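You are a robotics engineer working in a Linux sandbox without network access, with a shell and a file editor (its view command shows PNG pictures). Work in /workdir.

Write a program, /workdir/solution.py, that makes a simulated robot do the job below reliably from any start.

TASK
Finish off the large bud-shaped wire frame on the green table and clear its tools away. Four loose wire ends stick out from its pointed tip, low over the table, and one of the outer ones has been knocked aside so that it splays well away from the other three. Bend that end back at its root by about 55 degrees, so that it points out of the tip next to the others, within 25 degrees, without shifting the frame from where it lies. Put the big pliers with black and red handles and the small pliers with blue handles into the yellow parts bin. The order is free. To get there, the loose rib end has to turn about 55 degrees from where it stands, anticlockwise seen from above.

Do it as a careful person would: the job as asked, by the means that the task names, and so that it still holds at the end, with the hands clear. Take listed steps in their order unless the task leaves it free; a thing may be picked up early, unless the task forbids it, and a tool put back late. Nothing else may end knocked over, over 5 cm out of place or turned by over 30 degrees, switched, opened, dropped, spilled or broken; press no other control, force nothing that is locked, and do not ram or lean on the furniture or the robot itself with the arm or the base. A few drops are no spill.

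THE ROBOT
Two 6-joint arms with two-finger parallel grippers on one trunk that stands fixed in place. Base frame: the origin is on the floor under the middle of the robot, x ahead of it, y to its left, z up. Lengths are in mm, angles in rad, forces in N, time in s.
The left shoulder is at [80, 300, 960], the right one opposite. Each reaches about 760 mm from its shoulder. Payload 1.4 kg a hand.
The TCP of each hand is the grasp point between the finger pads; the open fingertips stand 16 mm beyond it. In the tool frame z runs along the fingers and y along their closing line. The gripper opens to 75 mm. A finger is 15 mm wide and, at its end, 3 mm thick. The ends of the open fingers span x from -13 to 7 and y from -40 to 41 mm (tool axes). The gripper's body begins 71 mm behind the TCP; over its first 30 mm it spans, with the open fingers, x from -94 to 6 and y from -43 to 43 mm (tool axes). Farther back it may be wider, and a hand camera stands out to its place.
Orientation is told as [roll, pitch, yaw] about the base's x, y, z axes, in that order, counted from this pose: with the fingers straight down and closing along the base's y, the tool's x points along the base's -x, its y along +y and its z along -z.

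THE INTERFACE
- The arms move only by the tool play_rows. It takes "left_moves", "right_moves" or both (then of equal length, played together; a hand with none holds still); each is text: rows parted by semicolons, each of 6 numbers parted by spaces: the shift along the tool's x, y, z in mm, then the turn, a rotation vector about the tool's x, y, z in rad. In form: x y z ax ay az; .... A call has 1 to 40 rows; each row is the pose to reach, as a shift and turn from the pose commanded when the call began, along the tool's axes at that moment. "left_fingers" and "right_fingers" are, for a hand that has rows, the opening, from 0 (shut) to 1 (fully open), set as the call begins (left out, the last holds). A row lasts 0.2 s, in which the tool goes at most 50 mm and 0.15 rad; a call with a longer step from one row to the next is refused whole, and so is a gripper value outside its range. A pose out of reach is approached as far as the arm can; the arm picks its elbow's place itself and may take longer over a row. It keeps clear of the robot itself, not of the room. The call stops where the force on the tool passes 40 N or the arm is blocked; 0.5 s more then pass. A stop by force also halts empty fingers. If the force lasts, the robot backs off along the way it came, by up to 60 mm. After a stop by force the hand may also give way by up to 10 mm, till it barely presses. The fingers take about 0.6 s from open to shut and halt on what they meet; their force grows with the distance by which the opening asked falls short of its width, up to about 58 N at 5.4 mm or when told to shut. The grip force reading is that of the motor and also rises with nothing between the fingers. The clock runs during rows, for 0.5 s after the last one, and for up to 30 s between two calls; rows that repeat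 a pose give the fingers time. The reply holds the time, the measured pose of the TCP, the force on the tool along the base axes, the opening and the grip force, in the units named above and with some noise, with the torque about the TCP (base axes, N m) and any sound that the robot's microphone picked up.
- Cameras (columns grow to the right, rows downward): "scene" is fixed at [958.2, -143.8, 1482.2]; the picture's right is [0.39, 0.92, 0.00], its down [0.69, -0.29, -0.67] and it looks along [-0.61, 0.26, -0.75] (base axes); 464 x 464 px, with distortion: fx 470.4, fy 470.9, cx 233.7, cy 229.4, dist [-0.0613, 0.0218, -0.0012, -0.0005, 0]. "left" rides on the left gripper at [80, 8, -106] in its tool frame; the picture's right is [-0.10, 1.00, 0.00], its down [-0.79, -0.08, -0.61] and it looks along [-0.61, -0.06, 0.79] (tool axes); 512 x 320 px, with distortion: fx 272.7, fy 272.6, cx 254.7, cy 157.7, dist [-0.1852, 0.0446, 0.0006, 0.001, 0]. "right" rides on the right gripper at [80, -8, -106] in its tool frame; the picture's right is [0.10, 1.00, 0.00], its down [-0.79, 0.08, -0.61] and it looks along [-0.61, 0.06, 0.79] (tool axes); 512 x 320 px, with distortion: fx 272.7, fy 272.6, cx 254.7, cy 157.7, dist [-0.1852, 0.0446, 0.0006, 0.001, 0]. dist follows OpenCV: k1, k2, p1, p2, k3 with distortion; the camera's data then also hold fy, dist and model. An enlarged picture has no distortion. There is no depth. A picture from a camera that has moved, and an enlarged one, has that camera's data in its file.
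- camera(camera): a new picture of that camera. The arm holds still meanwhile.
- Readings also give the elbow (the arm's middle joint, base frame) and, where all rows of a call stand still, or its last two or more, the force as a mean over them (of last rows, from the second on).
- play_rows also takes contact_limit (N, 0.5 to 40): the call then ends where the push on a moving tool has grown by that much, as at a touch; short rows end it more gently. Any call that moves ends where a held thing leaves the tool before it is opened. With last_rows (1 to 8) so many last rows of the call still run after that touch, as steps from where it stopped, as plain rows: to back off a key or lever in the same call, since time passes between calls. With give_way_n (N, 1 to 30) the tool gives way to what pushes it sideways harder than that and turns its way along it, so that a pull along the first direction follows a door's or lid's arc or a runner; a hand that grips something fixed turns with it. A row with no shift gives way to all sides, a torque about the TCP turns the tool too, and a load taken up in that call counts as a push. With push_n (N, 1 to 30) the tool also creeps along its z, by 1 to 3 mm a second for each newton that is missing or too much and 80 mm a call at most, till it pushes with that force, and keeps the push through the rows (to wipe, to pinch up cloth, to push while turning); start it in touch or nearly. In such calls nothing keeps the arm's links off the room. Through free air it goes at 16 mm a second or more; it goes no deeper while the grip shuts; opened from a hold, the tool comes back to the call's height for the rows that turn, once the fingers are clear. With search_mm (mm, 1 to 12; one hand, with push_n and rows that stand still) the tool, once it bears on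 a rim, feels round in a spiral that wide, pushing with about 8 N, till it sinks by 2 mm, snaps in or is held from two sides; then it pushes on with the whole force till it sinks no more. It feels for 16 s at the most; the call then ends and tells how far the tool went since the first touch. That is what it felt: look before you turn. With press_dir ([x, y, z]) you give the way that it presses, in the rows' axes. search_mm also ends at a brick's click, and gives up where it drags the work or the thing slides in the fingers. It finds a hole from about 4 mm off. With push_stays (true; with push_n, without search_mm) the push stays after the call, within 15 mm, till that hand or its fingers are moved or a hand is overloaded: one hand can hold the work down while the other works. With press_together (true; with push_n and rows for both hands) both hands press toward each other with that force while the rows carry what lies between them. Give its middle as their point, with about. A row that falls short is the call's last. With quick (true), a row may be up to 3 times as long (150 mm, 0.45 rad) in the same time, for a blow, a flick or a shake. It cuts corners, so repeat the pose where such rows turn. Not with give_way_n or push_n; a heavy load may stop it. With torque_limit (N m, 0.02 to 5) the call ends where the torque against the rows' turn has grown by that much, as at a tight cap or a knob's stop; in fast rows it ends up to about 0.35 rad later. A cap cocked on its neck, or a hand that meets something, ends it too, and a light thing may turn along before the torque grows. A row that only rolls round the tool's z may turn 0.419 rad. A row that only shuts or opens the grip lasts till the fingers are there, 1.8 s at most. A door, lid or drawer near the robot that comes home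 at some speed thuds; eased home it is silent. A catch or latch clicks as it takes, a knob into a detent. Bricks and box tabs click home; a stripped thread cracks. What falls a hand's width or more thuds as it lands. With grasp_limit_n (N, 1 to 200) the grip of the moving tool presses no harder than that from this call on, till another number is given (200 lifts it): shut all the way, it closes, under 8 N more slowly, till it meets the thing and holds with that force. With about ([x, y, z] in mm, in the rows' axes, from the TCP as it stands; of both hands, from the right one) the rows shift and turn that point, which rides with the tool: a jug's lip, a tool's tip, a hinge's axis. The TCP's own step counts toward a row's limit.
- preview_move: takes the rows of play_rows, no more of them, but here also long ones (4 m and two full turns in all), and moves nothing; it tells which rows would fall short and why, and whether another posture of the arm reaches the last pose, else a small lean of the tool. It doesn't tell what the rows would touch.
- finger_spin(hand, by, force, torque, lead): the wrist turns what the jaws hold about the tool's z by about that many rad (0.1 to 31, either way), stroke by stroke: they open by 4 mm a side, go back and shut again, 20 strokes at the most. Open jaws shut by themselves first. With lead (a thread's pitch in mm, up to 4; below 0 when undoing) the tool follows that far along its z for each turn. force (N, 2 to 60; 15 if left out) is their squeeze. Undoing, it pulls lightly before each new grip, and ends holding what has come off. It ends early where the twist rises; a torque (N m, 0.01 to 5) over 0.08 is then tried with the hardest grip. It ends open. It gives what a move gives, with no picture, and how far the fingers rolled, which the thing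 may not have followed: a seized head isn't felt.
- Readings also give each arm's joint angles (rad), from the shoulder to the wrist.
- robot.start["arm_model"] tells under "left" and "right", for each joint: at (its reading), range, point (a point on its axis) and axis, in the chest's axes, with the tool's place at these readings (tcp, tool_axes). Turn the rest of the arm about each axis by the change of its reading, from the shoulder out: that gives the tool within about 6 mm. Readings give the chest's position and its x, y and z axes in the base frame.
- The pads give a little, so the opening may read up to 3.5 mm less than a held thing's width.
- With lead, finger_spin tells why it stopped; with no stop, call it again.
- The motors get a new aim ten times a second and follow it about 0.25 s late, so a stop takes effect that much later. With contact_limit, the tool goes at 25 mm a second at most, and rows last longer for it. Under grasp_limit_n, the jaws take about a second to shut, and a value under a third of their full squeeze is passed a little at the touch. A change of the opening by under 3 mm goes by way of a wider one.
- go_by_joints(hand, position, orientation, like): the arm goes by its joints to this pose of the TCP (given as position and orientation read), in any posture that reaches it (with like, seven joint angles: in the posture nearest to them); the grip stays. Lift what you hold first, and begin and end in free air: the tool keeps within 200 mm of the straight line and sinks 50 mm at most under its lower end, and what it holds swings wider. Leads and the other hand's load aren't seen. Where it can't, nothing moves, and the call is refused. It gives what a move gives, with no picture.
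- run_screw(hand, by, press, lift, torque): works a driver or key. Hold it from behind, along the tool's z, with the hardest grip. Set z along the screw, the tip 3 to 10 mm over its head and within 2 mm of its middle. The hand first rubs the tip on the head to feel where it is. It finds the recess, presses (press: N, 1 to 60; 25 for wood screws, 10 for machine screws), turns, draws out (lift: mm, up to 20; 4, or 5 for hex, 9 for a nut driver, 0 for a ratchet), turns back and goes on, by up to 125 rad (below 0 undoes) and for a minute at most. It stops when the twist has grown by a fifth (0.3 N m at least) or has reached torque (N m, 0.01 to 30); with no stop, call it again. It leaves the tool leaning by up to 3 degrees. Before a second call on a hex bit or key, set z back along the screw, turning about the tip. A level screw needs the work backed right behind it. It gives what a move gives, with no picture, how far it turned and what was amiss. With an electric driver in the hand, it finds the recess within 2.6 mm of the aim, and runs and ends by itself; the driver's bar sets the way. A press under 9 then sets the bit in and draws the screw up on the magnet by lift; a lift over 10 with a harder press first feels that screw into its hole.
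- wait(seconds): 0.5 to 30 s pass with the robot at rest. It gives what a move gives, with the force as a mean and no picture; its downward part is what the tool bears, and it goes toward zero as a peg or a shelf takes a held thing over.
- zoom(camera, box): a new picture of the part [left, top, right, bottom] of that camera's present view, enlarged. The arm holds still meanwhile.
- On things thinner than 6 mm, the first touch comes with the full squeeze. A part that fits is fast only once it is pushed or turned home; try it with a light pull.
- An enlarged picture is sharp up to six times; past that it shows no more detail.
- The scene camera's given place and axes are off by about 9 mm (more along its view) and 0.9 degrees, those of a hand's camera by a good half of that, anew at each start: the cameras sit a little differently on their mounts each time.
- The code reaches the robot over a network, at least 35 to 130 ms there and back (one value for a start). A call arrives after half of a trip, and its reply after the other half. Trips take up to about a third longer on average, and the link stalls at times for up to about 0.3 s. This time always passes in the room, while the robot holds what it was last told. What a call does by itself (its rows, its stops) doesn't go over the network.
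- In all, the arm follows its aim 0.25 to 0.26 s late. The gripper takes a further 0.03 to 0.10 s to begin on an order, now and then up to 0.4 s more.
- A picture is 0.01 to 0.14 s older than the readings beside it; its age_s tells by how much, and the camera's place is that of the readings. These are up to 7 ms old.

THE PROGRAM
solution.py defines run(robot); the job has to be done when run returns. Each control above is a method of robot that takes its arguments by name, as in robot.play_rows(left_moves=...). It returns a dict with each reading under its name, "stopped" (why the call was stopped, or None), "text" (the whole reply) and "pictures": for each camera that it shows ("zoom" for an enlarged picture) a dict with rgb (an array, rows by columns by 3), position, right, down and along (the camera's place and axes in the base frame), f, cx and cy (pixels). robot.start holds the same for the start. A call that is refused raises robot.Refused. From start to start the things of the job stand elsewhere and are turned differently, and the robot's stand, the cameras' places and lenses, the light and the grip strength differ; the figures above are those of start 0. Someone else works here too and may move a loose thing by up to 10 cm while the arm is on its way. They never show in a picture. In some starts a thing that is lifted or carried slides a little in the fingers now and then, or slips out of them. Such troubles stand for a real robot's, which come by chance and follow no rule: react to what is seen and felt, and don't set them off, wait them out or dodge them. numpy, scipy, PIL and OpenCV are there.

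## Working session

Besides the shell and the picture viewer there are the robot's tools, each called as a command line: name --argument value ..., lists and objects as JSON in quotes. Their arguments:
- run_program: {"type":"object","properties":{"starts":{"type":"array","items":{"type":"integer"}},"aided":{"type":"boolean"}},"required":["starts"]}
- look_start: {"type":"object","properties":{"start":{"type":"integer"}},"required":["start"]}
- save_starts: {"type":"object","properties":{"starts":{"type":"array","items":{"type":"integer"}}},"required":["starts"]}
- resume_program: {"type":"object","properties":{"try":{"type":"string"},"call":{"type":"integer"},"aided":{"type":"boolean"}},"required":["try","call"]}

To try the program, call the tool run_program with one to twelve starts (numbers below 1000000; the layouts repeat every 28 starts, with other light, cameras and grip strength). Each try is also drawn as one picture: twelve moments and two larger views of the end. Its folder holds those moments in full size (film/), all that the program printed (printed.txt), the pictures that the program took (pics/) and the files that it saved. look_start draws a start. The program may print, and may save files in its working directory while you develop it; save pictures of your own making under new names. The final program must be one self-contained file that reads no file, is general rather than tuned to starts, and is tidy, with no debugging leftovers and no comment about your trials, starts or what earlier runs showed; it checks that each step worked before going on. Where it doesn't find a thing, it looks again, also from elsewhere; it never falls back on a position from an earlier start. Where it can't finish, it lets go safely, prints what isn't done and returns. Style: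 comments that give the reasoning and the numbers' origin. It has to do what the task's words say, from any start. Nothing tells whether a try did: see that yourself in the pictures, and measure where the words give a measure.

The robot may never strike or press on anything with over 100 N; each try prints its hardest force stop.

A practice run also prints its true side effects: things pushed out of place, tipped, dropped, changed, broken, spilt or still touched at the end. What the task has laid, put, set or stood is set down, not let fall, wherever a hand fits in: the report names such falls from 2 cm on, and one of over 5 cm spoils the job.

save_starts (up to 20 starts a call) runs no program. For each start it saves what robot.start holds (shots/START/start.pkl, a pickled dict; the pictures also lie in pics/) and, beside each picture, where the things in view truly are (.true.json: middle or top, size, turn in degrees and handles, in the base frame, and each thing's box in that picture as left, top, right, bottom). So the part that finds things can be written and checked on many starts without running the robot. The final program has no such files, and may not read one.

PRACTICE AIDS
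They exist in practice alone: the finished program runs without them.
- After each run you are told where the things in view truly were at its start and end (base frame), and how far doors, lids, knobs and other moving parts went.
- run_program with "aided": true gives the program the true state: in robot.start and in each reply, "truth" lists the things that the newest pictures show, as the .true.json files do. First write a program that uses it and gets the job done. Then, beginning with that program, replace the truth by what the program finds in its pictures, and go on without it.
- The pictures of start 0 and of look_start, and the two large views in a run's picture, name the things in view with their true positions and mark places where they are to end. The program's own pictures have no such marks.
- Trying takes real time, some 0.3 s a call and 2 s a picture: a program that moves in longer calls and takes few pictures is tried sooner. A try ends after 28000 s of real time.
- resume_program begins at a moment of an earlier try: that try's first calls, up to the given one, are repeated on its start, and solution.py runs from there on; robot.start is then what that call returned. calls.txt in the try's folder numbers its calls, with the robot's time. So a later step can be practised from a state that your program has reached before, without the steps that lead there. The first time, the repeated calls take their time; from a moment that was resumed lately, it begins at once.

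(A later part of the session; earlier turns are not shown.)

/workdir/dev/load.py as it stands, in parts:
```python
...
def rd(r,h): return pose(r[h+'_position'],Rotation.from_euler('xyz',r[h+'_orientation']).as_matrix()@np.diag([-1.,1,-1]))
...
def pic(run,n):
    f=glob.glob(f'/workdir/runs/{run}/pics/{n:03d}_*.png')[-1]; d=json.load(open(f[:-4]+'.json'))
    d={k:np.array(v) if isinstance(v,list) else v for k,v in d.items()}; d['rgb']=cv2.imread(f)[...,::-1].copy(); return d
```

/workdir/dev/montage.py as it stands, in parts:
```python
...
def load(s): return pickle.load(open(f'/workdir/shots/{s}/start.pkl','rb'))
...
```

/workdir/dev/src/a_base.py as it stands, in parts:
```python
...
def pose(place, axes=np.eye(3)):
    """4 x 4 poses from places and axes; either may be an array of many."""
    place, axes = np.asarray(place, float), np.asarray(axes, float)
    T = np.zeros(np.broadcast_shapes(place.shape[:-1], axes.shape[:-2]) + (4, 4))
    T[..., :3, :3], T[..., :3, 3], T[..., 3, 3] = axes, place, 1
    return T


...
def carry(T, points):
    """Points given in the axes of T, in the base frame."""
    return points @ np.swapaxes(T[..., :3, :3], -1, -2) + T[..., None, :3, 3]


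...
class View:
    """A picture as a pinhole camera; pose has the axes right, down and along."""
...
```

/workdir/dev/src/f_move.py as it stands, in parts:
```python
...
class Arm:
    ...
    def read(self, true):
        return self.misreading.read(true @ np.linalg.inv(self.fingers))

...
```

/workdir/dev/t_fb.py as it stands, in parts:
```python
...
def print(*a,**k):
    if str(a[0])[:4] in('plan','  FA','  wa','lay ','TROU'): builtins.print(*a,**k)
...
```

```bash
cd /workdir; cat dev/src/h_bend.py dev/src/i_plan.py
```

```text
# ---------------------------------------------------------------- bending the wire end

PAD_POINT = np.array([-7.0, 0.0, 0.0])  # 11 mm or more inside every edge of the pad
# The end is to turn by 55 degrees, give or take 25. It springs back by about 4.
GOAL_TURN, ENOUGH_TURN, SPRING_BACK = np.radians([53, 43, 4])
HOOP, HOOP_WAY = np.array([-206.0, 48.0, 158.0]), unit(np.array([0.05, -0.72, 0.69]))


def pad_axes(shape):
    """Axes of a pad that lies flat against the wire's last link, square to its path: x down the
    hinge, y against the push, z towards the root."""
    corners = end_corners(shape)
    way = unit(corners[3] - corners[2])
    push = unit(np.cross(HINGE, way))
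    return np.array([np.cross(push, way), -push, -way]).T


def touch(shape, axes, depth, shut):
    """Lay the +y finger's pad against the wire, its middle that deep along it from the tip. For
    each of the tool's axes: the TCP's place if the fingers were shut, and the gap that the wire
    takes up."""
    corners = end_corners(shape)
    middle = corners[3] + np.outer(depth, pad_axes(shape)[:, 2])
    wire = (along_line(corners[:0:-1], 2) - middle[:, None]) @ axes + PAD_POINT
    x, y, z = np.moveaxis(wire, -1, 0)
    y = y + shut[:, None] * (6 - 0.21 * z)
    y = np.where((x < 6) & (z < 17) & (x > z - 24), y, np.nan)
    behind = np.nanmax(y, 1) + 1
    return middle - axes @ PAD_POINT + behind[:, None] * axes[:, :, 1], behind - np.nanmin(y, 1) + 1


def stroke_poses(frame, shape, sweep, choices, steps):
    """A choice is the pad's dip towards the table, the fingers' swivel in its plane, the wire's
    slant to it half way, the gap, the depth, and the ways in and out. Gives the poses (one in
    free air at either end), and what speaks against each choice."""
    dip, swivel, slant, gap, depth, *ways = choices.T
    pad = pad_axes(shape + X * sweep / 2) @ turn(Z, dip)
    axes = pad @ turn(X, slant) @ turn(Y, swivel)
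    back = axes[:, :, 1]
    places, taken = map(np.array, zip(*(touch(shape + X * share * sweep, axes, depth, gap == 0)
                                        for share in np.linspace(0, 1, steps))))
    places = places - gap[:, None] / 2 * back
    spare = np.where(gap == 0, 20, gap - taken.max(0))
    first, last = places[[0, -1]] + np.clip(spare / 2, 0, 10)[:, None] * back
    way_in, way_out = (-(pad @ turn(Y, -way))[:, :, 0] * 32 for way in ways)
    places = np.array([first + way_in, first, *places[1:], last, last + way_out])
    askew = np.arccos(np.cos(dip) * np.cos(np.abs(slant) + sweep / 2))
    against = (askew / 0.55) ** 4 + (np.maximum(20 - spare, 0) / 3.5) ** 2 + ((10 - depth) / 5) ** 2
    return frame @ pose(places, axes), against


def plan_stroke(arm, shape, sweep):
    def cost(choices):
        poses, against = stroke_poses(arm.room.frame, shape, sweep, choices, 3)
        able = np.flatnonzero((arm.reach(poses[2]) > 0.04) & (against < 60))
        able = able[arm.reach(poses[:, able]).min(0) > 0.04] if len(able) else able
        room = np.full(len(choices), -99.0)
        if len(able):
            room[able] = arm.roominess(poses[:, able], choices[able, 3]).min(0)
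            against[able] += 8 * np.maximum(0.3 - arm.reach(poses[:, able]).min(0), 0)
        return against + (np.maximum(22 - room, 0) / 4) ** 2
    plans = [search(cost, [-0.7, 0, -0.7, least, 0, 0, 0], [0.7, 1.4, 0.7, most, 14, 1.4, 1.4], 3000, 8)
             for least, most in ((0, 0), (14, 50))]
    return min(plans, key=lambda plan: plan[1])


def fit_shape(sights, usual, low, high):
    """The shape of the splayed end, with a turn between low and high, that best meets the wires
    in these views; and for each view, how much of it shows there (1 at the most). A point counts
    by the length that it shows, and not at all in front of a rib or where the cloth is hidden."""
    ribs = [cKDTree(unit(WIRE - camera[:3, 3])) for _, camera in sights]

    def evidence(shapes):
        corners = end_corners(shapes)
        links = np.diff(corners, axis=1)[:, 1:, None]
        points = (corners[:, 1:3, None] + links * np.linspace(0.08, 0.96, 9)[:, None])
        ways, points = unit(links + 0 * points).reshape(-1, 3), points.reshape(-1, 3)
        for (wires, camera), known in zip(sights, ribs):
            seen, fit, _, _ = wires.match(points, ways, camera, 1.2)
            rays = unit(points - camera[:3, 3])
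            seen &= known.query(rays, distance_upper_bound=0.01)[0] > 0.01
            shown = seen * np.linalg.norm(np.cross(rays, ways), axis=1)
            yield (shown * (fit - 0.25) / 0.75).reshape(len(shapes), -1).mean(1)

    def cost(shapes):
        return 1.2 * np.abs(shapes - usual)[:, 1:].sum(1) - sum(evidence(shapes))
    shape, _ = search(cost, np.r_[low, usual[1:] - 0.3], np.r_[high, usual[1:] + 0.3], 8000)
    return shape, np.ravel(list(evidence(shape[None])))


class Holder:
    """Holds the light frame by a hoop with the left hand, or bending would drag it along."""

    def __init__(self, eye):
        self.eye, self.arm = eye, eye.arm
        # The fingers close across the hoop, and lean by 35 degrees to come from outside the frame.
        across = unit(np.cross(HOOP_WAY, X))
        axes = np.array([-HOOP_WAY, np.cross(across, HOOP_WAY), -across]).T @ turn(X, -0.61)
        self.grip = eye.room.frame @ pose(HOOP - axes @ [-3, 0, 4], axes)

    def hold(self):
        arm, grip = self.arm, self.grip
        arm.grip(26)  # narrow enough for the meshes on either side of the hoop
        seen = 0
        for back in 170, 110, 45:
            arm.go(grip @ pose(-back * Z), 25)
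            seen += bool(self.eye.study(around(grip[:3, 3], 80), 0.6))
        if not seen:
            raise Trouble("the frame's hoop isn't where it was")
        arm.settle(grip @ pose(-30 * Z))
        arm.in_frame = True
        arm.glide(grip, step=5)
        arm.settle(grip, 1.5)
        arm.grip(0, grasp_limit_n=15)
        print("held", arm.reading("grip_width"), arm.reading("grasp_force"), twist_between(grip, arm.pose)[3:])  # DBG
        self.check()

    def check(self):
        """The hoop is a bundle of wires about 6 mm thick."""
        arm = self.arm
        arm.reply = arm.robot.wait(seconds=0.5)
        if not 1.5 < arm.reading("grip_width") < 14 or apart(arm.pose, self.grip) > 15:
            raise Trouble("the left hand doesn't hold the frame's hoop")


class Bender:
    """Bends the splayed end back with the right hand."""

    def __init__(self, eye):
        self.eye, self.arm, self.room = eye, eye.arm, eye.room
        self.target = carry(self.room.frame, TIP)[0]
        self.stands, self.sights = [], []

    def study(self):
        sight = self.eye.study(around(self.target, 55), 0.4)
        if sight:
            self.sights.append(sight)
        return sight

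    def measure(self, less, more):
        """Find the end's shape in the sights, at most that much less or more turned than thought."""
        usual = self.room.end
        shape, shares = fit_shape(self.sights, usual, usual[0] - less, usual[0] + more)
        print("shape", np.degrees(shape), shares * 10)  # DBG
        if shares.sum() < 0.25:
            raise Trouble("the splayed wire end can't be made out")
        self.room.end = shape

    def review(self, less, more):
        """Look from two sides; where possible from earlier stands, as the arm is well known there."""
        self.sights = []
        self.stands.reverse()
        for stand in self.stands[:]:
            self.arm.go(stand, 30)
            if not self.study():
                self.stands = []
        if len(self.stands) < 2:
            self.stands = []
            for stand in self.eye.stands(self.target, (240, 320), 35, 0.58, 6):
                if self.study():
                    self.stands.append(stand)
                if len(self.stands) == 2:
                    break
        if len(self.sights) < 2:
            raise Trouble("the frame's tip can't be seen from two sides")
        self.measure(less, more)

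    def plan(self):
        """All of the rest in one stroke, or a half or a third of it, which may leave more room."""
        shape, self.room.end = self.room.end, None
        left = GOAL_TURN - shape[0]
        sweeps = [left / k + SPRING_BACK for k in (1, 2, 3) if k == 1 or left / k > np.radians(12)]
        plans = [(*plan_stroke(self.arm, shape, sweep), sweep) for sweep in sweeps]
        self.room.end = shape
        choice, price, sweep = min(plans, key=lambda plan: plan[1] + 4 * left / plan[2])
        print("plan %.0f deg price %.1f" % (np.degrees(sweep), price), np.degrees(choice[:3]).round(), choice[3:])  # DBG
        if price > 60:
            raise Trouble("the right hand has no room at the wire end")
        return choice[None], sweep

    def stroke(self):
        """Push the end round its root with the flat of a finger; returns by how much at most."""
        arm, room = self.arm, self.room
        choice, sweep = self.plan()
        arm.grip(choice[0, 3])
        # Come in by two halts, each with a look at the frame that corrects the arm.
        entry = stroke_poses(room.frame, room.end, sweep, choice, 3)[0][0, 0]
        halts = pose(entry[:3, 3] + 45 * unit(DICE.normal(size=(200, 3))), entry[:3, :3])
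        arm.go(halts[np.argmax(arm.roominess(halts) - 100 * (arm.reach(halts) < 0.03))], 25)
        seen = bool(self.study())
        arm.go(entry, 15, step=8)
        if not self.study() and not seen:
            raise Trouble("the frame doesn't show from close by")
        self.measure(0.06, 0.06)
        steps = 2 + int(sweep * 70 / 4)  # 4 mm apart, 70 mm from the root
        entry, first, *push, last, away = stroke_poses(room.frame, room.end, sweep, choice, steps)[0][:, 0]
        arm.settle(entry)
        arm.settle(nudged(entry, twist_between(entry, first) / 3))
        arm.glide(first, step=4)
        print(" in", twist_between(first, arm.pose)[3:], state(arm.robot))  # DBG
        if apart(arm.pose, first) < 8:
            self.push(np.array(push), sweep)
            arm.glide(last, step=6)
        else:
            away, sweep = entry, 0
        arm.glide(away, step=8)
        print("   out", twist_between(arm.pose, away)[3:])  # DBG
        room.end = room.end + X * sweep
        return sweep

    def push(self, poses, sweep):
        """The soft arm falls behind by some 25 mm before the wire yields, so each call starts
        from where the hand has got to. Much more means that it is caught on something else."""
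        arm, lag = self.arm, np.zeros(6)
        for rows in np.array_split(poses, int(sweep / np.radians(9)) + 1) + 2 * [poses[-1:]]:
            stopped = arm.play(arm.read(np.r_[rows, rows[-1:]]))
            lag += twist_between(arm.pose, rows[-1])
            print("   ", twist_between(arm.pose, rows[-1])[3:].round(), state(arm.robot))  # DBG
            if stopped or np.linalg.norm(lag[3:]) > 55 or apart(arm.pose, poses[-1]) < 3.5:
                break
        # Take the push off in quarters, till the hand follows freely.
        for _ in range(0 if stopped else 4):
            goal = nudged(arm.pose, -lag / 4)
            arm.glide(goal, step=6)
            print("   back", apart(arm.pose, goal).round(1), np.linalg.norm(lag[3:] / 4).round(1), end="")  # DBG
            if apart(arm.pose, goal) < 0.3 * np.linalg.norm(lag[3:] / 4):
                break

    def bend(self, holder):
        self.review(self.room.end[0] + 0.2, 1.3 - self.room.end[0])
        for _ in range(6):
            if self.room.end[0] > ENOUGH_TURN:
                return
            if not holder.arm.in_frame:
                holder.hold()
            holder.check()
            self.review(self.stroke() + 0.1, 0.3)
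            print("end", state(self.arm.robot))  # DBG
        if self.room.end[0] <= ENOUGH_TURN:
            raise Trouble("the wire end doesn't stay bent")


# ---------------------------------------------------------------- planning the pliers' way

# The way down into the bin, in its axes and from the pliers' last place: they pass the high back
# wall well clear of it, and move up to it before they pass the low front.
OVER_BIN = np.array([(0, -25, 142), (0, -14, 108), (0, 0, 74), (0, 0, 36), (0, 0, 0)])
# Limits of a grip (along the pliers, camera's side, pitch) and of a place in the bin (see in_bin).
GRIP_LIMITS = np.array([[-45, 0, -0.6], [12, 1, 0.6]])
BIN_LIMITS = np.array([[-35, -30, 0, -0.5, -0.2, -0.35], [35, 30, 1, 0.5, 0.2, 0.35]])
HOPELESS = 200  # the price from which a plan isn't worth checking further


def short_of(value, wanted, scale):
    """A price that rises with the square of what is missing."""
    return (np.maximum(wanted - value, 0) / scale) ** 2


def summed(count, *parts):
    """The sum of prices for count choices. Each part is asked only about the choices that are
    still hopeful, which saves most of the work."""
    price, hopeful = np.zeros(count), np.ones(count, bool)
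    for part in parts:
        price[~hopeful] += HOPELESS
        if hopeful.any():
            price[hopeful] += part(hopeful)
        hopeful = price < HOPELESS
    return price


def grips(pliers, choices):
    """The hand in the pliers' axes, across both grips, with the fingertips level with their
    underside; and a price for leaving the upright grip at the necks, by the centre of mass."""
    along, side, pitch = np.moveaxis(choices, -1, 0)
    axes = turn(Z, np.pi * np.round(side)) @ turn(Y, np.pi + pitch)
    tips = np.stack([along * pliers.scale, 0 * along, 9 * np.abs(np.sin(pitch)) - pliers.rest], -1)
    return pose(tips - axes @ [-6, 0, 16], axes), ((along - 8) / 12) ** 2 + (pitch / 0.4) ** 2


def reach_price(arm, poses):
    """For runs of hand poses (first axis): joints near their limits."""
    reach = arm.reach(poses).min(0)
    return short_of(reach, 0.25, 0.15) + (reach < 0.05) * HOPELESS * (1.05 - reach)


def room_price(arm, poses, opening, wanted):
    """For runs of hand poses: less room than wanted. The fingers, whose place is best known, may
    come twice as near. The table doesn't count, as they are to touch it."""
    centres, radii = arm.balls(poses, opening, loaded=False)
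    room = ((arm.room.distance(centres) - radii) * np.where(radii < 2, 2, 1)).min((0, 2))
    return np.minimum(short_of(room, wanted, wanted / 4), 80 + np.abs(room))


def approach(hands):
    """Hand poses at the table, and those from which they are reached."""
    return np.array([hands @ pose(-back * Z) for back in (0, 40, 90)])


def in_bin(pliers, choices):
    """A choice is the place on the bin's floor, the end that the jaws point to, a slant to the
    bin's length, a slope and a lean. Gives the pliers' poses in the bin's axes."""
    x, y, end, slant, slope, lean = np.moveaxis(choices, -1, 0)
    axes = turn(Z, np.pi * (np.round(end) - 0.5) + slant) @ turn(Y, slope) @ turn(X, lean)
    centres, radii = pliers.balls(0.0)
    lowest = (axes[..., 2, :] @ centres.T - radii).min(-1)
    return pose(np.stack([x, y, BIN_FLOOR - lowest], -1), axes)


def bin_prices(arm, pliers, grip, choices):
    """The parts of the price for setting the pliers down in the bin."""
    room = arm.room
    ends = in_bin(pliers, choices)
    run = room.bin @ pose(OVER_BIN)[:, None] @ ends

    def lying_well(k):
        # The big pair has 12 mm to spare in the bin's length. It may brush the back wall, whose
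        # rim it has passed already, so most of that is kept for the front.
        centres, radii = pliers.balls(0.0)
        centres = carry(run[[1, 4]][:, k], centres) - 4 * room.bin[:3, 1]
        spare = (box_distance(centres, placed(room.bin, BIN_WALLS)) - radii).min((0, 2))
        price = short_of(spare, 6 if pliers.scale == 1 else 16, 2.5) + 100 * short_of(spare, 0, 10)
        price += ((ends[k, 2, 3] - BIN_FLOOR - pliers.rest) / 6) ** 2
        for other in room.pliers:
            if other.stowed and other is not pliers:
                price += short_of(np.abs(inside_of(other.pose, run[4, k, :3, 3])[:, 1]), 55, 35)
        return price
    return (lying_well, lambda k: reach_price(arm, (run @ grip)[[0, 4]][:, k]),
            lambda k: room_price(arm, (run @ grip)[[1, 3, 4]][:, k], 60 * pliers.scale, 20))


def table_prices(arm, hands):
    """The parts of the price for taking pliers from the table, or laying them there."""
    return (lambda k: reach_price(arm, approach(hands[k])[::2]),
            lambda k: room_price(arm, approach(hands[k])[::2], OPEN, 24))


def plan_stowing(arm, pliers, lies):
    """The grip and the place in the bin, and their price; for pliers that lie at a pose, or for
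    None, wherever it suits."""
    def cost(choices):
        grip, price = grips(pliers, choices[:, :3])
        parts = bin_prices(arm, pliers, grip, choices[:, 3:])
        if lies is not None:
            reaching, roomy = table_prices(arm, lies @ grip)
            parts = reaching, *parts, roomy
        return price + summed(len(choices), *parts)
    plans = []
    for side in 0, 1:
        limits = np.c_[GRIP_LIMITS, BIN_LIMITS]
        limits[:, :2] = [[0, side], [12, side]]
        plans.append(search(cost, *limits, 8000, 8))
    return sorted(plans, key=lambda plan: plan[1])


def plan_placing(arm, pliers, grip):
    """The pose in the bin's axes for pliers that are already held, and its price."""
    def cost(choices):
        return summed(len(choices), *bin_prices(arm, pliers, grip, choices))
    choice, price = search(cost, *BIN_LIMITS, 8000, 8)
    return in_bin(pliers, choice), price


def plan_relay(arm, pliers, next_arm, next_grip):
    """A grip, and a free spot on the table where the pliers can be gripped anew; and the price."""
    room = arm.room

    def cost(choices):
        grip, price = grips(pliers, choices[:, :3])
        spots = lying(*choices[:, 3:].T, TABLE + pliers.rest)

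        def lying_well(k):
            centres, radii = pliers.balls(0.05)
            spare = (room.distance(carry(spots[k], centres)) - radii).min(1)
            beyond = room.beyond_table(carry(spots[k], grid([-60, 60], [0], [0]))).max(1)
            return short_of(spare, 25, 5) + short_of(-beyond, 0, 6)
        stages = ((arm, pliers.pose @ grip), (arm, spots @ grip), (next_arm, spots @ next_grip))
        reaching, roomy = zip(*(table_prices(*stage) for stage in stages))
        price += np.linalg.norm((spots - pliers.pose)[:, :3, 3], axis=1) / 200
        return price + summed(len(choices), lying_well, *reaching, *roomy)
    limits = np.c_[GRIP_LIMITS, [[220, -250, -4], [620, 520, 4]]]
    choice, price = search(cost, *limits, 30000, 10)
    return grips(pliers, choice[:3])[0], lying(*choice[3:], TABLE + pliers.rest), price
```

```bash
cd /workdir; cat dev/src/j_stow.py dev/src/k_run.py; cat dev/load.py dev/mont.py; cat runs/023_start0/printed.txt
```

```text
# ---------------------------------------------------------------- putting the pliers away

def places_to_look(hint):
    """Twice where a thing is thought to be, then all over the near side of the table."""
    places = grid([400], [150, 400, -100, 550, -300], [TABLE])
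    return [(place, 1) for place in places] if hint is None else [(hint[:3, 3], 2)] + places_to_look(None)


def scan(eyes, hint, dip):
    """Yields the colours of ever new views, each from the hand that is nearer to the place."""
    for place, count in places_to_look(hint):
        eye = min(eyes, key=lambda eye: np.linalg.norm(place - eye.arm.base))
        for _ in eye.stands(place, (330, 420), 45, dip, count):
            yield eye.look()
        eye.arm.park()


class Stower:
    """Puts one pair of pliers into the bin. Things may be moved at any time and the pliers may
    slide in the fingers, so every approach ends with a fresh look."""

    def __init__(self, eyes, pliers):
        self.eyes, self.pliers, self.room = eyes, pliers, eyes[0].room
        self.eye = self.arm = None  # of the hand at work
        self.grip = None  # that hand in the pliers' axes, while it holds them
        self.home = None  # where it took them from

    def see_pliers(self, colours, least):
        """Right fits score 1.3 and more on whole pliers, wrong ones 0.7 at most."""
        pliers, room = self.pliers, self.room
        fits = [pliers.find(colours)]
        if pliers.pose is not None:
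            near = lying(*pliers.pose[:2, 3], heading(pliers.pose), TABLE + pliers.rest)
            fits.append(pliers.fit(colours, near, [0, 0, 0.2], [25, 25, 14]))
        found, _, score = max(fits, key=lambda fit: fit[2])
        print("see %.2f" % score, (found - (0 if pliers.pose is None else pliers.pose))[:3, 3].round(), end=" ")  # DBG
        if score < least:
            return False
        pliers.pose = found
        pliers.seen_at.append(found[:3, 3])
        ends = inside_of(room.bin, carry(found, grid([-60, 60], [0], [0])))
        pliers.stowed = (np.abs(ends[:, :2]) < BIN_SIZE[:2]).all()
        mandrel = find_mandrel(colours)
        if mandrel is not None:
            room.mandrel = mandrel
        return True

    def locate(self):
        """From above all low things, as they may not be where they were."""
        self.room.floor = TABLE + BIN_SIZE[2]
        if not any(self.see_pliers(colours, 1.05) for colours in scan(self.eyes, self.pliers.pose, 1.0)):
            raise Trouble(f"the {self.pliers.name} can't be found")
        self.room.floor = TABLE

    def plan(self, relays):
        """The hand, its grip, and a spot to lay the pliers down on first, or None. That is worth
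        its price of 8 where no hand has room both at the pliers and in the bin."""
        pliers = self.pliers
        plans = []
        for eye in self.eyes:
            choice, price = plan_stowing(eye.arm, pliers, pliers.pose)[0]
            plans.append((price, eye, grips(pliers, choice[:3])[0], None))
        if min(plan[0] for plan in plans) > 9 + 10 * relays:
            eye = min(self.eyes, key=lambda eye: apart(pliers.pose, pose(eye.arm.base)))
            for next_eye in self.eyes:
                for choice, later in plan_stowing(next_eye.arm, pliers, None):
                    if later < 10:
                        next_grip = grips(pliers, choice[:3])[0]
                        grip, spot, price = plan_relay(eye.arm, pliers, next_eye.arm, next_grip)
                        plans.append((price + later + 8 + 10 * relays, eye, grip, spot))
        price, *plan = min(plans, key=lambda plan: plan[0])
        print("\nplans", [(round(p[0], 1), p[1].arm.name[0], p[3] is not None) for p in plans])  # DBG
        if price > 80:
            raise Trouble(f"no hand has room to move the {pliers.name}")
        return plan

    def pick(self, grip):
        """Whether the pliers are in the hand; if not, it is clear of them again."""
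        arm, pliers = self.arm, self.pliers
        planned = self.home = pliers.pose
        arm.grip(OPEN, grasp_limit_n=200)
        arm.go(planned @ grip @ pose(-90 * Z), 25)
        if self.room.distance(planned[None, :3, 3]) < 130:
            self.eye.study(carry(self.room.frame, WIRE), 0.9)
        for back in 90, 45:
            arm.settle(pliers.pose @ grip @ pose(-back * Z), 4)
            seen = self.see_pliers(self.eye.look(), 0.85)
            moved = np.linalg.norm(twist_between(planned, pliers.pose) * np.repeat([100, 1], 3))
            if not seen or moved > 25:
                arm.glide(planned @ grip @ pose(-90 * Z))
                return False
        # The handles are 19 mm high at most: a touch within the first 14 of 26 mm is on them.
        above = pose(26 * Z) @ pliers.pose @ grip
        arm.glide(above, step=8)
        arm.settle(above)
        gone = arm.lower(45)
        print("\npick gone", gone, state(arm.robot))  # DBG
        if gone is not None and gone > 14:
            self.home = lying(*pliers.pose[:2, 3], heading(pliers.pose), TABLE + pliers.rest)
            arm.grip(0)
            print("width", arm.reading("grip_width"), arm.reading("grasp_force"))  # DBG
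            if 28 < arm.reading("grip_width") / pliers.scale < 68:
                self.take_up(grip)
                self.move(arm.glide(pose(55 * Z) @ arm.pose, step=10))
                self.see_in_hand(self.eye.look())
                return True
            arm.grip(OPEN)
        arm.glide(above, planned @ grip @ pose(-90 * Z), step=10)
        return False

    def take_up(self, grip):
        centres, radii = self.pliers.balls(0.0)
        self.grip = grip
        self.arm.load = np.c_[inside_of(grip, centres), radii, 0 * radii]

    def move(self, stopped):
        if stopped:
            raise Trouble(f"the {self.arm.name} hand was stopped: {stopped}")

    def holds(self):
        return self.grip is not None and self.arm.reading("grip_width") > 12

    def see_in_hand(self, colours):
        """They may have slid along the pads, or swung about the line between them."""
        pliers, hand = self.pliers, self.arm.pose
        near = hand @ np.linalg.inv(self.grip)
        found, _, score = pliers.fit(colours, near, [0.1, 0.4, 0.12], [25, 5, 12])
        print("in hand %.2f" % score, (twist_between(np.eye(4), np.linalg.inv(near) @ found) * np.repeat([57.3, 1], 3)).round(1), self.arm.reading("grip_width"), state(self.arm.robot))  # DBG
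        if not self.holds():
            raise Trouble(f"the {pliers.name} slipped out of the hand")
        if score > 0.7:
            self.take_up(np.linalg.inv(found) @ hand)

    def let_go(self, *way_out):
        """Open by 8 mm a side, as there may be no more room, and leave."""
        arm, pliers = self.arm, self.pliers
        pliers.pose = arm.pose @ np.linalg.inv(self.grip)
        arm.grip(min(arm.reading("grip_width") + 18, OPEN))
        self.grip, arm.load = None, arm.load[:0]
        self.move(arm.glide(*way_out, step=10))

    def lay_down(self, spot):
        arm = self.arm
        goal = spot @ self.grip
        arm.go(pose(50 * Z) @ goal, 20)
        arm.settle(pose(25 * Z) @ goal, 4)
        gone = arm.lower(60)
        print("\nlaid", gone, state(arm.robot))  # DBG
        self.let_go(pose(25 * Z) @ arm.pose, arm.pose @ pose(-90 * Z))

    def set_in_bin(self):
        """Whether the pliers were set down in the bin; if not, they are still in the hand."""
        arm, pliers, room = self.arm, self.pliers, self.room
        for _ in range(5):
            end, price = plan_placing(arm, pliers, self.grip)
            print("placing", round(price, 1), end[:3, 3].round())  # DBG
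            if price > 40:
                return False
            planned = room.bin @ pose(OVER_BIN[0]) @ end @ self.grip
            arm.go(planned, 25)
            arm.settle(planned, 4)
            colours = self.eye.look()
            self.see_in_hand(colours)
            if not see_bin(room, colours):
                return False
            way = room.bin @ pose(OVER_BIN) @ end @ self.grip
            print("hover", (twist_between(planned, way[0]) * np.repeat([57.3, 1], 3)).round(1), "believed", (np.linalg.inv(room.bin) @ arm.pose @ np.linalg.inv(self.grip))[:3, 3].round(1))  # DBG
            if np.linalg.norm(twist_between(planned, way[0]) * np.repeat([150, 1], 3)) > 22:
                continue
            if self.descend(way):
                self.let_go(*way[-2::-1])
                return True
            self.move(arm.glide(*(at for at in way[::-1] if at[2, 3] > arm.pose[2, 3] - 5), step=10))
        return False

    def descend(self, way):
        """In short moves, so that landing on a rim is felt before it presses. Whether the pliers
        then bear on the floor, or on the other pair, which is 19 mm thick."""
        arm = self.arm
        arm.settle(way[0])
        for a, b in zip(way[:3], way[1:4]):
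            for goal in steps_between(a, b, 20):
                self.move(arm.glide(goal, step=6))
                print("  d", twist_between(arm.pose, goal)[3:].round().astype(int), end="")  # DBG
                if arm.pose[2, 3] - goal[2, 3] > 8:
                    return False
        arm.lower(60)
        print("\nabove the floor", (arm.pose - way[-1])[:3, 3].round(1), state(arm.robot))  # DBG
        return arm.pose[2, 3] - way[-1][2, 3] < 30

    def stow(self):
        pliers, room = self.pliers, self.room
        room.target, relays = pliers, 0
        self.locate()
        for _ in range(8):
            if pliers.stowed:
                return
            self.eye, grip, spot = self.plan(relays)
            self.arm = self.eye.arm
            for arm in set(room.arms) - {self.arm}:
                arm.park()
            if self.pick(grip):
                if spot is not None or not self.set_in_bin():
                    self.lay_down(self.home if spot is None else spot)
                    relays += 1
                self.arm.grip(OPEN)
            if not self.see_pliers(self.eye.look(), 0.95):
                self.locate()
        if not pliers.stowed:
            raise Trouble(f"the {pliers.name} are still outside the bin")

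    def make_safe(self):
        """After trouble: pliers that are still held go back on the table."""
        if self.holds():
            try:
                self.lay_down(self.home)
            except Trouble:
                if self.holds():
                    self.arm.lower(300)
                    self.let_go(pose(100 * Z) @ self.arm.pose)
        elif self.grip is not None:
            self.pliers.pose = self.arm.pose @ np.linalg.inv(self.grip)
            self.grip, self.arm.load = None, self.arm.load[:0]


def see_bin(room, colours):
    found = find_bin(colours, room.bin)
    if found:
        room.move_bin(found[0])
    return found


# ---------------------------------------------------------------- the whole job

class Job:
    def __init__(self, robot):
        self.robot, self.room = robot, Room()
        self.eyes = [Eye(Arm(robot, name, self.room)) for name in ("left", "right")]
        # The big pair's grips are red for their first 33 mm, the small pair's blue all along.
        self.room.pliers = [Pliers("big pliers", 1.0, "red", -5), Pliers("blue pliers", 0.8, "blue", -110)]
        self.stowers = [Stower(self.eyes, pliers) for pliers in self.room.pliers]

    def survey(self):
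        """Find the frame from the scene camera, with the arms elsewhere if they hide it, and get
        a first idea of the rest."""
        room = self.room
        for radius, swing, height in (None,) * 3, (330, 0.3, 1000), (230, -0.6, 1060), (250, 0.5, 1100):
            for arm in room.arms if radius else []:
                axes = turn(Z, swing * arm.side)
                arm.glide(pose([*(arm.base + radius * axes[:, 0])[:2], height], axes @ turn(Y, np.pi)))
            wide = self.robot.camera(camera="scene")["pictures"]["scene"]
            found = find_frame(self.robot, wide)
            if found:
                break
        else:
            raise Trouble("the wire frame can't be found")
        frame, correction = found
        if room.frame is None or np.abs(carry(frame, WIRE) - carry(room.frame, WIRE)).max() > 12:
            room.frame = frame
            for arm in room.arms:
                arm.misreading = Misreading(arm.base)
        view = View(wide)
        view.pose = correction @ view.pose
        colours = Colours(view)
        see_bin(room, colours)
        mandrel = find_mandrel(colours)
        if mandrel is not None:
            room.mandrel = mandrel
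        for pliers in room.pliers:
            found, _, score = pliers.find(colours)
            if score > (0.6 if pliers.pose is None else 0.9) and not pliers.stowed:
                pliers.pose = found
        print("\nsurvey", room.frame[:2, 3].round(), [None if T is None else (T[:2, 3].round().tolist(), round(np.degrees(heading(T)))) for T in (room.bin, room.mandrel, *(p.pose for p in room.pliers))])  # DBG

    def get_ready(self):
        """Survey the table, set both arms right, and look at the bin till its front is known."""
        room = self.room
        room.floor = TABLE + BIN_SIZE[2]
        self.survey()
        for eye in self.eyes:
            eye.calibrate()
            eye.arm.park()
        if not any(found and found[1] for found in (see_bin(room, c) for c in scan(self.eyes, room.bin, 0.7))):
            raise Trouble("the parts bin can't be found")
        for arm in room.arms:
            arm.park()
        room.floor = TABLE

    def bend(self):
        left, right = self.eyes
        self.room.target = None
        left.arm.park()
        Bender(right).bend(Holder(left))

    def clear_hands(self):
        for stower in self.stowers:
            stower.make_safe()
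        for arm in self.room.arms:
            arm.leave_frame()
            if self.room.frame is not None:
                arm.park()


def run(robot):
    job = Job(robot)
    steps = [(f"The {stower.pliers.name} are not in the bin", stower.stow) for stower in job.stowers]
    steps.append(("The wire end is not bent back", job.bend))
    steps = steps[STEPS]  # DBG
    ready = False
    for failure, step in steps:
        for _ in range(4):
            try:
                if not ready:
                    job.get_ready()
                step()
                ready = True
            except (Trouble, robot.Refused) as trouble:
                print(f"Trouble: {trouble}.")
                ready = False
            try:
                job.clear_hands()
            except (Trouble, robot.Refused) as trouble:
                print(f"Trouble: {trouble}.")
            if ready:
                break
        else:
            print(f"NOT DONE: {failure}.")
import pickle,json,time,sys,glob
exec(''.join(open(f).read() for f in sorted(glob.glob('/workdir/dev/src/*.py'))))
np.set_printoptions(suppress=True,precision=2,linewidth=160)
def rd(r,h): return pose(r[h+'_position'],Rotation.from_euler('xyz',r[h+'_orientation']).as_matrix()@np.diag([-1.,1,-1]))
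def truth(s):
    T={}
    for f in('scene','left','right'):
        for t in json.load(open(f'/workdir/shots/{s}/pics/000_{f}.true.json'))['things']: T[t['name']]=t
    return T
_ff=frame_field(); frame_field=lambda:_ff
def layout(s):
    T={}
    for k in(s%28,s%28+28):
        if k<32: T.update(truth(k))
    if 'large wire frame' in T: C=np.array(T['large wire frame']['centre'][:2])
    elif 'thick wooden mandrel' in T: C=np.array(T['thick wooden mandrel']['centre'][:2])-[-196,396]
    else: C=np.array({2:(706,134),7:(732,126),12:(684,84),15:(732,96),22:(648,150),23:(666,144),10:(683,34)}[s%28],float)
    r=Room(); r.frame=lying(*C,0)
    if 'parts bin' in T: b=T['parts bin']; r.bin=lying(*b['centre'][:2],np.radians(b['yaw']))
    r.mandrel=lying(*(C+[-196,396]),0)
    for n,p in {'combination pliers':Pliers('big',1,'red',-5),'small blue pliers':Pliers('blue',.8,'blue',-110)}.items():
        if n in T: p.pose=lying(*T[n]['centre'][:2],np.radians(T[n]['yaw']),720+p.rest)@pose([0,12.5*p.scale,0]); p.seen_at=[p.pose[:3,3]]
        r.pliers.append(p)
    return r,T,C
def pic(run,n):
    f=glob.glob(f'/workdir/runs/{run}/pics/{n:03d}_*.png')[-1]; d=json.load(open(f[:-4]+'.json'))
    d={k:np.array(v) if isinstance(v,list) else v for k,v in d.items()}; d['rgb']=cv2.imread(f)[...,::-1].copy(); return d
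import sys,cv2,numpy as np,glob
d=sys.argv[1]; cols=int(sys.argv[2]); k=float(sys.argv[3]); ims=[]
for n in sys.argv[4:]:
    f=glob.glob(f'{d}/{n}*')[0] if n.endswith('g') else glob.glob(f'{d}/pics/{int(n):03d}_*.png')[0]
    im=cv2.imread(f); im=cv2.resize(im,(int(512*k),int(320*k))) if im.shape[1]>im.shape[0] else cv2.copyMakeBorder(cv2.resize(im,(int(320*k),)*2),0,0,0,int(512*k)-int(320*k),0)
    cv2.putText(im,n,(3,14),0,.5,(255,255,0)); ims.append(im)
while len(ims)%cols: ims.append(ims[0]*0)
cv2.imwrite('/workdir/viz/a.png',np.vstack([np.hstack(ims[i:i+cols]) for i in range(0,len(ims),cols)]))
scene share 0.38
bin 0.057 0.087 mandrel 0.522 mandrel 0.040 
survey [682.  87.] [([397.0, -136.0], 180), ([494.0, 474.0], 36), ([402.0, 214.0], -74), ([435.0, 374.0], -163)]
reg 0.36 [-2, 1, 1, 12, -3, -5] fingers [ 9.1  2.1 -4.6] 0.78
reg 0.40 [0, 0, 0, 1, 7, 0] reg 0.38 [2, 0, -1, -4, 1, -3] fingers [-1.3  0.5  2.5] 0.79
reg 0.40 [0, 0, 0, -1, 3, -1] bin 0.098 0.174 see 1.94 [-6. -4.  0.] mandrel 0.049 
plans [(np.float64(3.8), 'l', False), (np.float64(1021.0), 'r', False)]
reg 0.28 [0, 0, 0, -2, -7, 2] see 1.69 [ 9. -6. -9.] see 1.70 [-2.  2.  6.]   low 4.0 [-2.7  3.   7.3] None  low 4.8 [-3.2  1.1  9. ] None  low 1.2 [-5.8  3.3 12.3] None
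pick gone 9.958156962537714 {'comb': (385, 214, 728, -71, 0), 'smal': (426, 388, 727, -159, 0), 'part': (395, -140, 782, -180, 0)}
see 1.81 [ 1.  1. -3.] 
plans [(np.float64(4.8), 'l', False), (np.float64(1017.0), 'r', False)]
reg 0.30 [1, -1, -2, 2, 15, 6] see 1.73 [-1. -0. -1.] see 1.71 [-2.  7.  4.]   low 7.1 [-0.1  0.2  1.9] None  low 6.7 [-3.5 -0.5  1.3] None  low 6.7 [-0.1 -0.3  1.3] None  low 4.6 [-1.8  1.6  6.5] None  low 0.5 [-7.7  2.1 13.4] None
pick gone 25.5525661526151 {'comb': (384, 214, 728, -71, 0), 'smal': (426, 388, 727, -159, 0), 'part': (395, -140, 782, -180, 0)}
width 53.4 58.0
in hand 1.52 [-0.8 -0.8  0.9  4.5  0.3 -2. ] 53.4 {'comb': (380, 218, 766, -70, 2), 'smal': (426, 388, 727, -159, 0), 'part': (395, -140, 782, -180, 0)}
placing 0.1 [-3.  4. 14.]
in hand 1.45 [ 0.2  3.4 -0.8  0.1 -1.3 -0.3] 53.4 {'comb': (374, -101, 869, -90, 3), 'smal': (426, 388, 727, -159, 0), 'part': (395, -140, 782, -180, 0)}
bin 0.004 0.045 hover [-3.4  0.2  1.9 20.3 -2.   2. ] believed [ 16.5 -25.3 150.2]
placing 0.1 [-3.  4. 14.]
in hand 1.42 [ 1.1 -1.1 -0.3  1.3 -0.5 -0.1] 53.8 {'comb': (393, -105, 875, -88, 1), 'smal': (426, 388, 727, -159, 0), 'part': (395, -140, 782, -180, 0)}
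bin 0.025 0.087 hover [ 1.1  1.  -1.4 -0.7  1.8  2. ] believed [ -4.2 -18.9 153.7]
  d [-1  0  1]  d [-1  0  1]  d [ 1 -1  5]  d [1 0 4]  d [-3  3  0]  d [-2  4  2]  low 10.8 [ 0.5 -0.9 -0.6] None  low 12.5 [-2.7  2.5 -1. ] None  low 13.2 [-1.9  0.5 -0.8] None  low 1.0 [-4.3  3.8  4.1] None
above the floor [ 1.4 -4.5 -3.7] {'comb': (395, -132, 733, -90, 1), 'smal': (426, 388, 727, -159, 0), 'part': (395, -136, 782, -180, 0)}
see 0.94 [  4. -14. -17.] see 1.76 [-12.  17.  -9.] see 1.91 [  1.   1. -13.] mandrel 0.029 
plans [(np.float64(1.3), 'l', False), (np.float64(1061.4), 'r', False)]
reg 0.29 [0, 0, -4, 16, 29, 0] see 1.49 [ 21. -62.  12.] see 1.50 [ 1. -0. -1.] 
plans [(np.float64(0.7), 'l', False), (np.float64(1061.4), 'r', False)]
reg 0.27 [3, 1, -2, -2, 1, 0] see 1.80 [ 2. -3.  1.] mandrel 0.017 see 1.82 [-1. -1.  1.]   low 7.1 [ 0.8 -0.1  1.8] None  low 7.1 [-0.3  0.4  1.7] None  low 6.9 [-0.4  0.   2.1] None  low 8.7 [-3.4  0.8  1.6] None  low 1.0 [-0.6 -0.3  6.5] None
pick gone 30.809879532028617 {'comb': (395, -131, 732, -90, 0), 'smal': (446, 309, 727, -118, 0), 'part': (395, -136, 782, -180, 0)}
width 40.2 57.6
in hand 1.47 [ 2.3  3.9 -0.3 -4.1 -0.3 -2.3] 40.2 {'comb': (395, -131, 732, -90, 0), 'smal': (442, 310, 767, -119, 1), 'part': (395, -136, 782, -180, 0)}
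placing 0.6 [-31.  -7.  15.]
in hand 1.64 [-2.   1.3  0.5 -3.2  0.5 -6.5] 40.2 {'comb': (395, -131, 732, -90, 0), 'smal': (445, -106, 877, 88, 20), 'part': (395, -136, 782, -180, 0)}
bin 0.001 0.002 hover [  1.5   1.8  -0.6 -15.6   7.    5.4] believed [-47.3 -26.5 149.9]
  d [ 2 -2  3]  d [0 0 5]  d [-2  3  2]  d [-2  2  2]  d [-1  3 -3]  d [ 0 -2  8]  low 14.2 [-4.2  4.9  0.5] None  low 2.8 [-4.4  6.8  2.2] None
above the floor [-1.1  0.2 11.2] {'comb': (395, -132, 733, -90, 2), 'smal': (428, -123, 754, 87, 18), 'part': (395, -136, 782, -180, 0)}
see 0.85 [ 23.  -2. -22.] see 0.97 [ 14.  12. -32.] see 0.35 [258.  72. -18.] see 0.34 [181. 420. -18.] see 0.80 [ 16.  11. -32.] see 0.26 [355. 646. -20.] see 0.60 [-15.  20. -18.] Trouble: the blue pliers can't be found.
scene share 0.37
bin 0.065 0.088 mandrel 0.558 mandrel 0.025 
survey [688.  88.] [([397.0, -132.0], 179), ([493.0, 472.0], 33), ([389.0, -124.0], -89), ([425.0, -125.0], 85)]
reg 0.41 [-1, 1, 2, 11, -4, -5] reg 0.41 [0, 0, 0, 0, 7, 0] reg 0.38 [2, -1, -2, -8, 0, 1] reg 0.40 [0, 0, 0, 3, -1, -3] bin 0.032 0.122 see 0.93 [ 18.  12. -32.] see 0.69 [-15. -47. -23.] see 0.45 [ 14. -11. -20.] see 0.37 [186. 395. -18.] see 0.90 [ 19.  12. -30.] see 0.34 [ 95. 491. -18.] see 0.59 [ 15.  16. -31.] Trouble: the blue pliers can't be found.
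scene share 0.37
bin 0.062 0.083 mandrel 0.547 mandrel 0.028 
survey [688.  88.] [([400.0, -130.0], -180), ([492.0, 474.0], 39), ([392.0, -122.0], -88), ([425.0, -125.0], 85)]
bin 0.032 0.105 see 0.83 [ 19.   7. -32.] see 0.68 [-17. -43. -18.] see 0.59 [-13. -52. -19.] see 0.34 [114. 433. -18.] see 0.76 [ 16.  13. -27.] see 0.35 [161. 448. -18.] see 0.95 [ 18.  23. -32.] Trouble: the blue pliers can't be found.
scene share 0.37
bin 0.060 0.079 mandrel 0.539 mandrel 0.035 
survey [688.  88.] [([401.0, -130.0], 180), ([490.0, 476.0], 33), ([393.0, -122.0], -89), ([425.0, -125.0], 85)]
bin 0.037 0.135 see 0.86 [ 21.  12. -32.] see 0.69 [-16. -39. -19.] see 0.34 [138. 343. -19.] see 0.38 [135. 301. -12.] see 0.86 [ 19.  11. -32.] see 0.35 [126. 452. -18.] see 0.90 [ 17.  16. -31.] Trouble: the blue pliers can't be found.
NOT DONE: The blue pliers are not in the bin.
```

```bash
cd /workdir; ls runs/023_start0/pics | grep png | head -50; head -120 runs/023_start0/calls.txt | cut -c1-110 | grep -v play_rows
```

```text
000_left.png
000_right.png
000_scene.png
001_scene.png
002_zoom.png
005_zoom.png
007_zoom.png
009_zoom.png
012_zoom.png
016_zoom.png
018_zoom.png
020_zoom.png
023_zoom.png
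028_right.png
032_left.png
038_zoom.png
040_left.png
043_left.png
054_left.png
056_left.png
060_zoom.png
062_left.png
065_left.png
074_left.png
078_left.png
079_left.png
086_left.png
087_left.png
089_left.png
090_left.png
104_left.png
109_left.png
111_right.png
117_left.png
122_zoom.png
124_left.png
127_left.png
130_zoom.png
131_left.png
134_left.png
142_left.png
146_left.png
147_left.png
153_left.png
154_left.png
169_left.png
173_left.png
177_right.png
183_left.png
187_left.png
1 1.6 s camera
2 2.9 s zoom
4 12.2 s zoom
6 14.8 s zoom
8 16.5 s zoom
10 20.2 s zoom
13 26.9 s zoom
15 29.0 s zoom
17 30.7 s zoom
19 34.7 s zoom
23 42.8 s camera
26 50.2 s camera
30 63.3 s zoom
32 65.0 s camera
34 70.0 s camera
43 81.7 s camera
45 84.8 s camera
48 92.3 s zoom
50 93.7 s camera
52 98.2 s camera
60 108.8 s camera
63 112.3 s camera
64 112.8 s camera
69 126.7 s camera
70 127.1 s camera
72 132.4 s camera
73 133.0 s camera
85 151.6 s camera
89 158.4 s camera
91 162.3 s camera
96 176.6 s camera
100 187.3 s zoom
102 189.2 s camera
104 191.7 s camera
107 200.6 s zoom
108 200.8 s camera
110 206.0 s camera
118 216.1 s camera
```

```bash
cd /workdir; rm -f viz/a.png; python3 dev/mont.py runs/023_start0 3 1 38 40 43 60 65 79 87 90 104 122 154 169; ls viz/a.png
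```

```text
viz/a.png
```

View /workdir/viz/a.png

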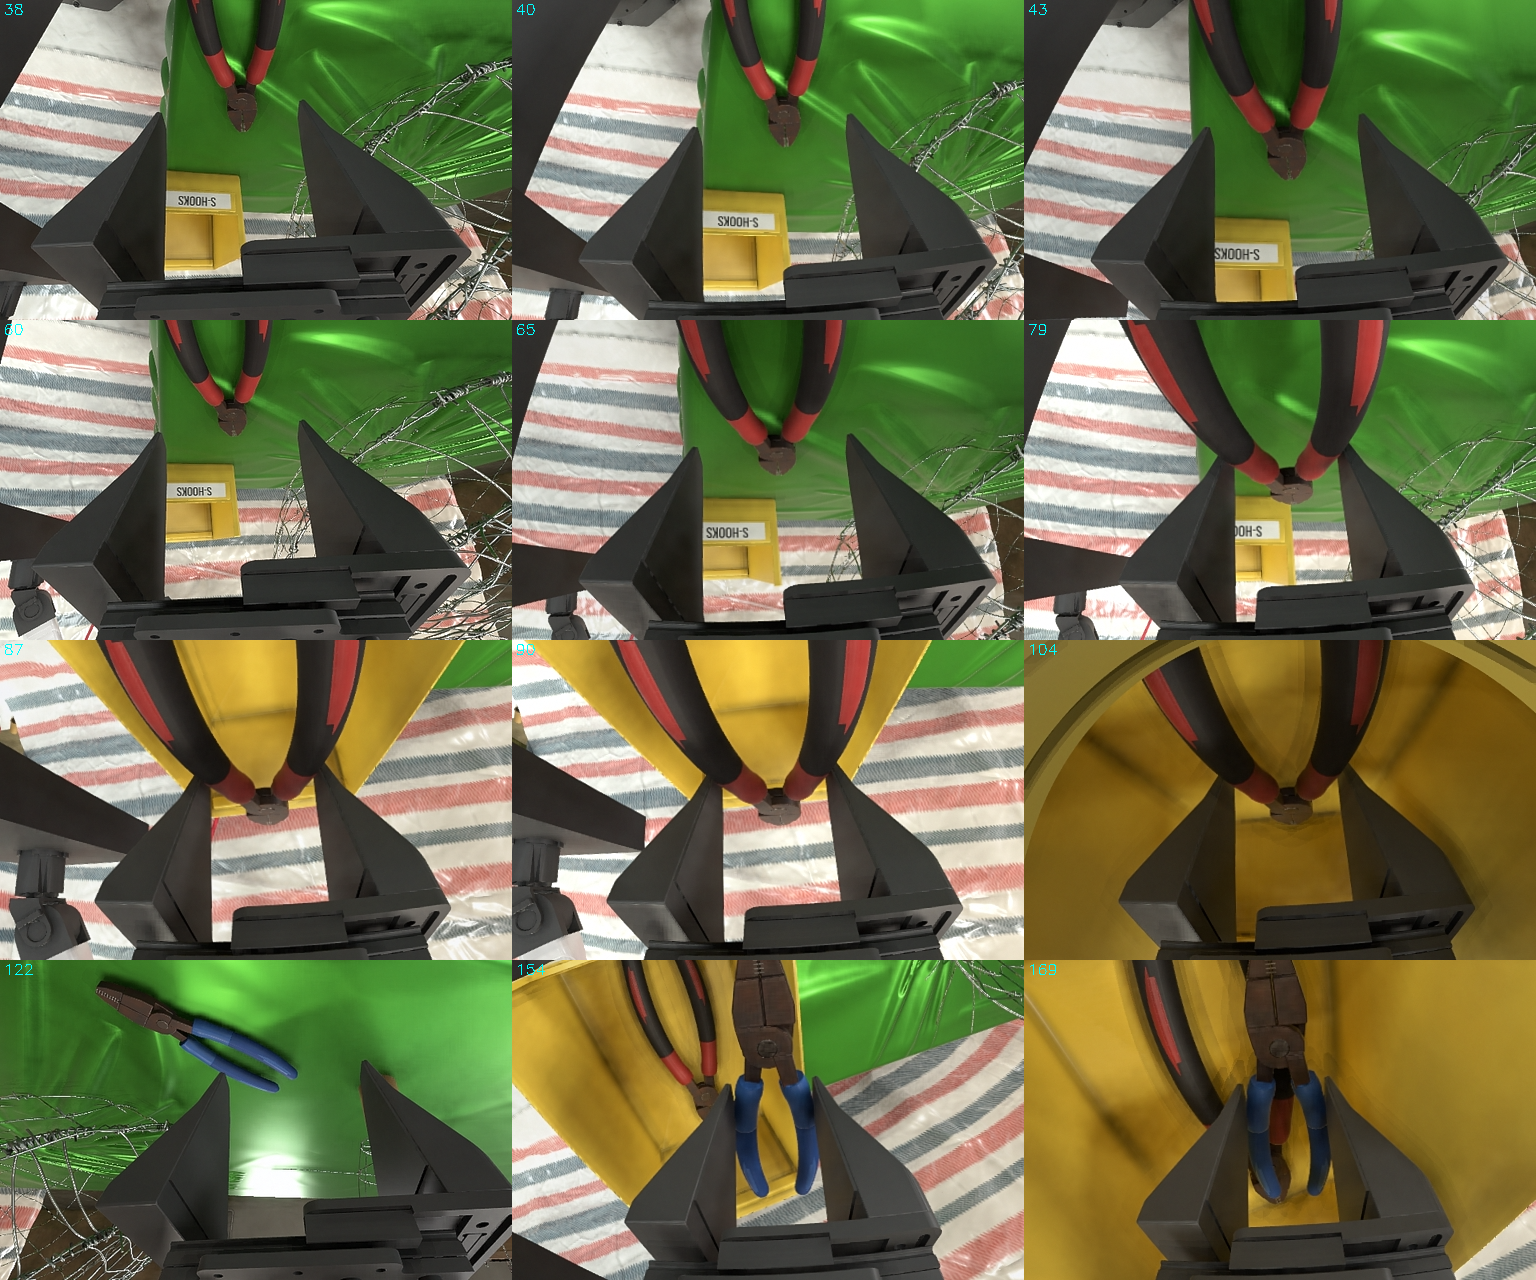

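```bash
cd /workdir; cat > dev/t.py <<'E'
exec(open('/workdir/dev/load.py').read())
r='023_start0'
import pickle
st=pickle.load(open('/workdir/shots/0/start.pkl','rb'))
mount=np.linalg.inv(rd(st,'left'))@View(st['pictures']['left']).pose
for n in (40,43,54,62,65,74,124,127,131,134,142,104,169):
    v=View(pic(r,n)); T=v.pose@np.linalg.inv(mount)
    tip=carry(T@pose([9.1,2.1,-4.6]),np.array([[-6,37.5,16],[-6,-37.5,16.]]))
    print(n,T[:3,3],T[:3,2],tip[:,2])
E
python3 dev/t.py; rm -f viz/a.png; python3 dev/mont.py runs/023_start0 3 1 43 54 74 56 134 142 109 173 177
```

```text
40 [379.93 243.84 823.17] [ 0.13 -0.33 -0.93] [812.83 810.16]
43 [395.07 223.09 772.99] [ 0.14 -0.33 -0.93] [762.69 759.95]
54 [408.16 205.04 752.72] [ 0.17 -0.35 -0.92] [743.96 738.42]
62 [379.07 260.01 805.08] [ 0.18 -0.53 -0.83] [794.66 793.22]
65 [388.43 233.62 768.98] [ 0.19 -0.53 -0.82] [758.69 757.06]
74 [396.53 216.6  735.8 ] [ 0.19 -0.53 -0.82] [725.82 723.59]
124 [380.98 352.15 813.68] [ 0.32  0.12 -0.94] [802.91 801.01]
127 [381.06 353.36 813.71] [ 0.32  0.13 -0.94] [803.09 800.91]
131 [436.29 289.21 828.54] [ 0.06  0.15 -0.99] [817.42 816.23]
134 [439.84 288.55 784.79] [ 0.06  0.13 -0.99] [773.34 772.82]
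142 [443.04 293.68 735.68] [ 0.07  0.12 -0.99] [724.03 723.89]
104 [ 405.62 -139.01  746.2 ] [ 0.03 -0.57 -0.82] [737.26 733.12]
169 [ 419.06 -119.14  768.42] [ 0.32 -0.11 -0.94] [770.74 745.62]
```

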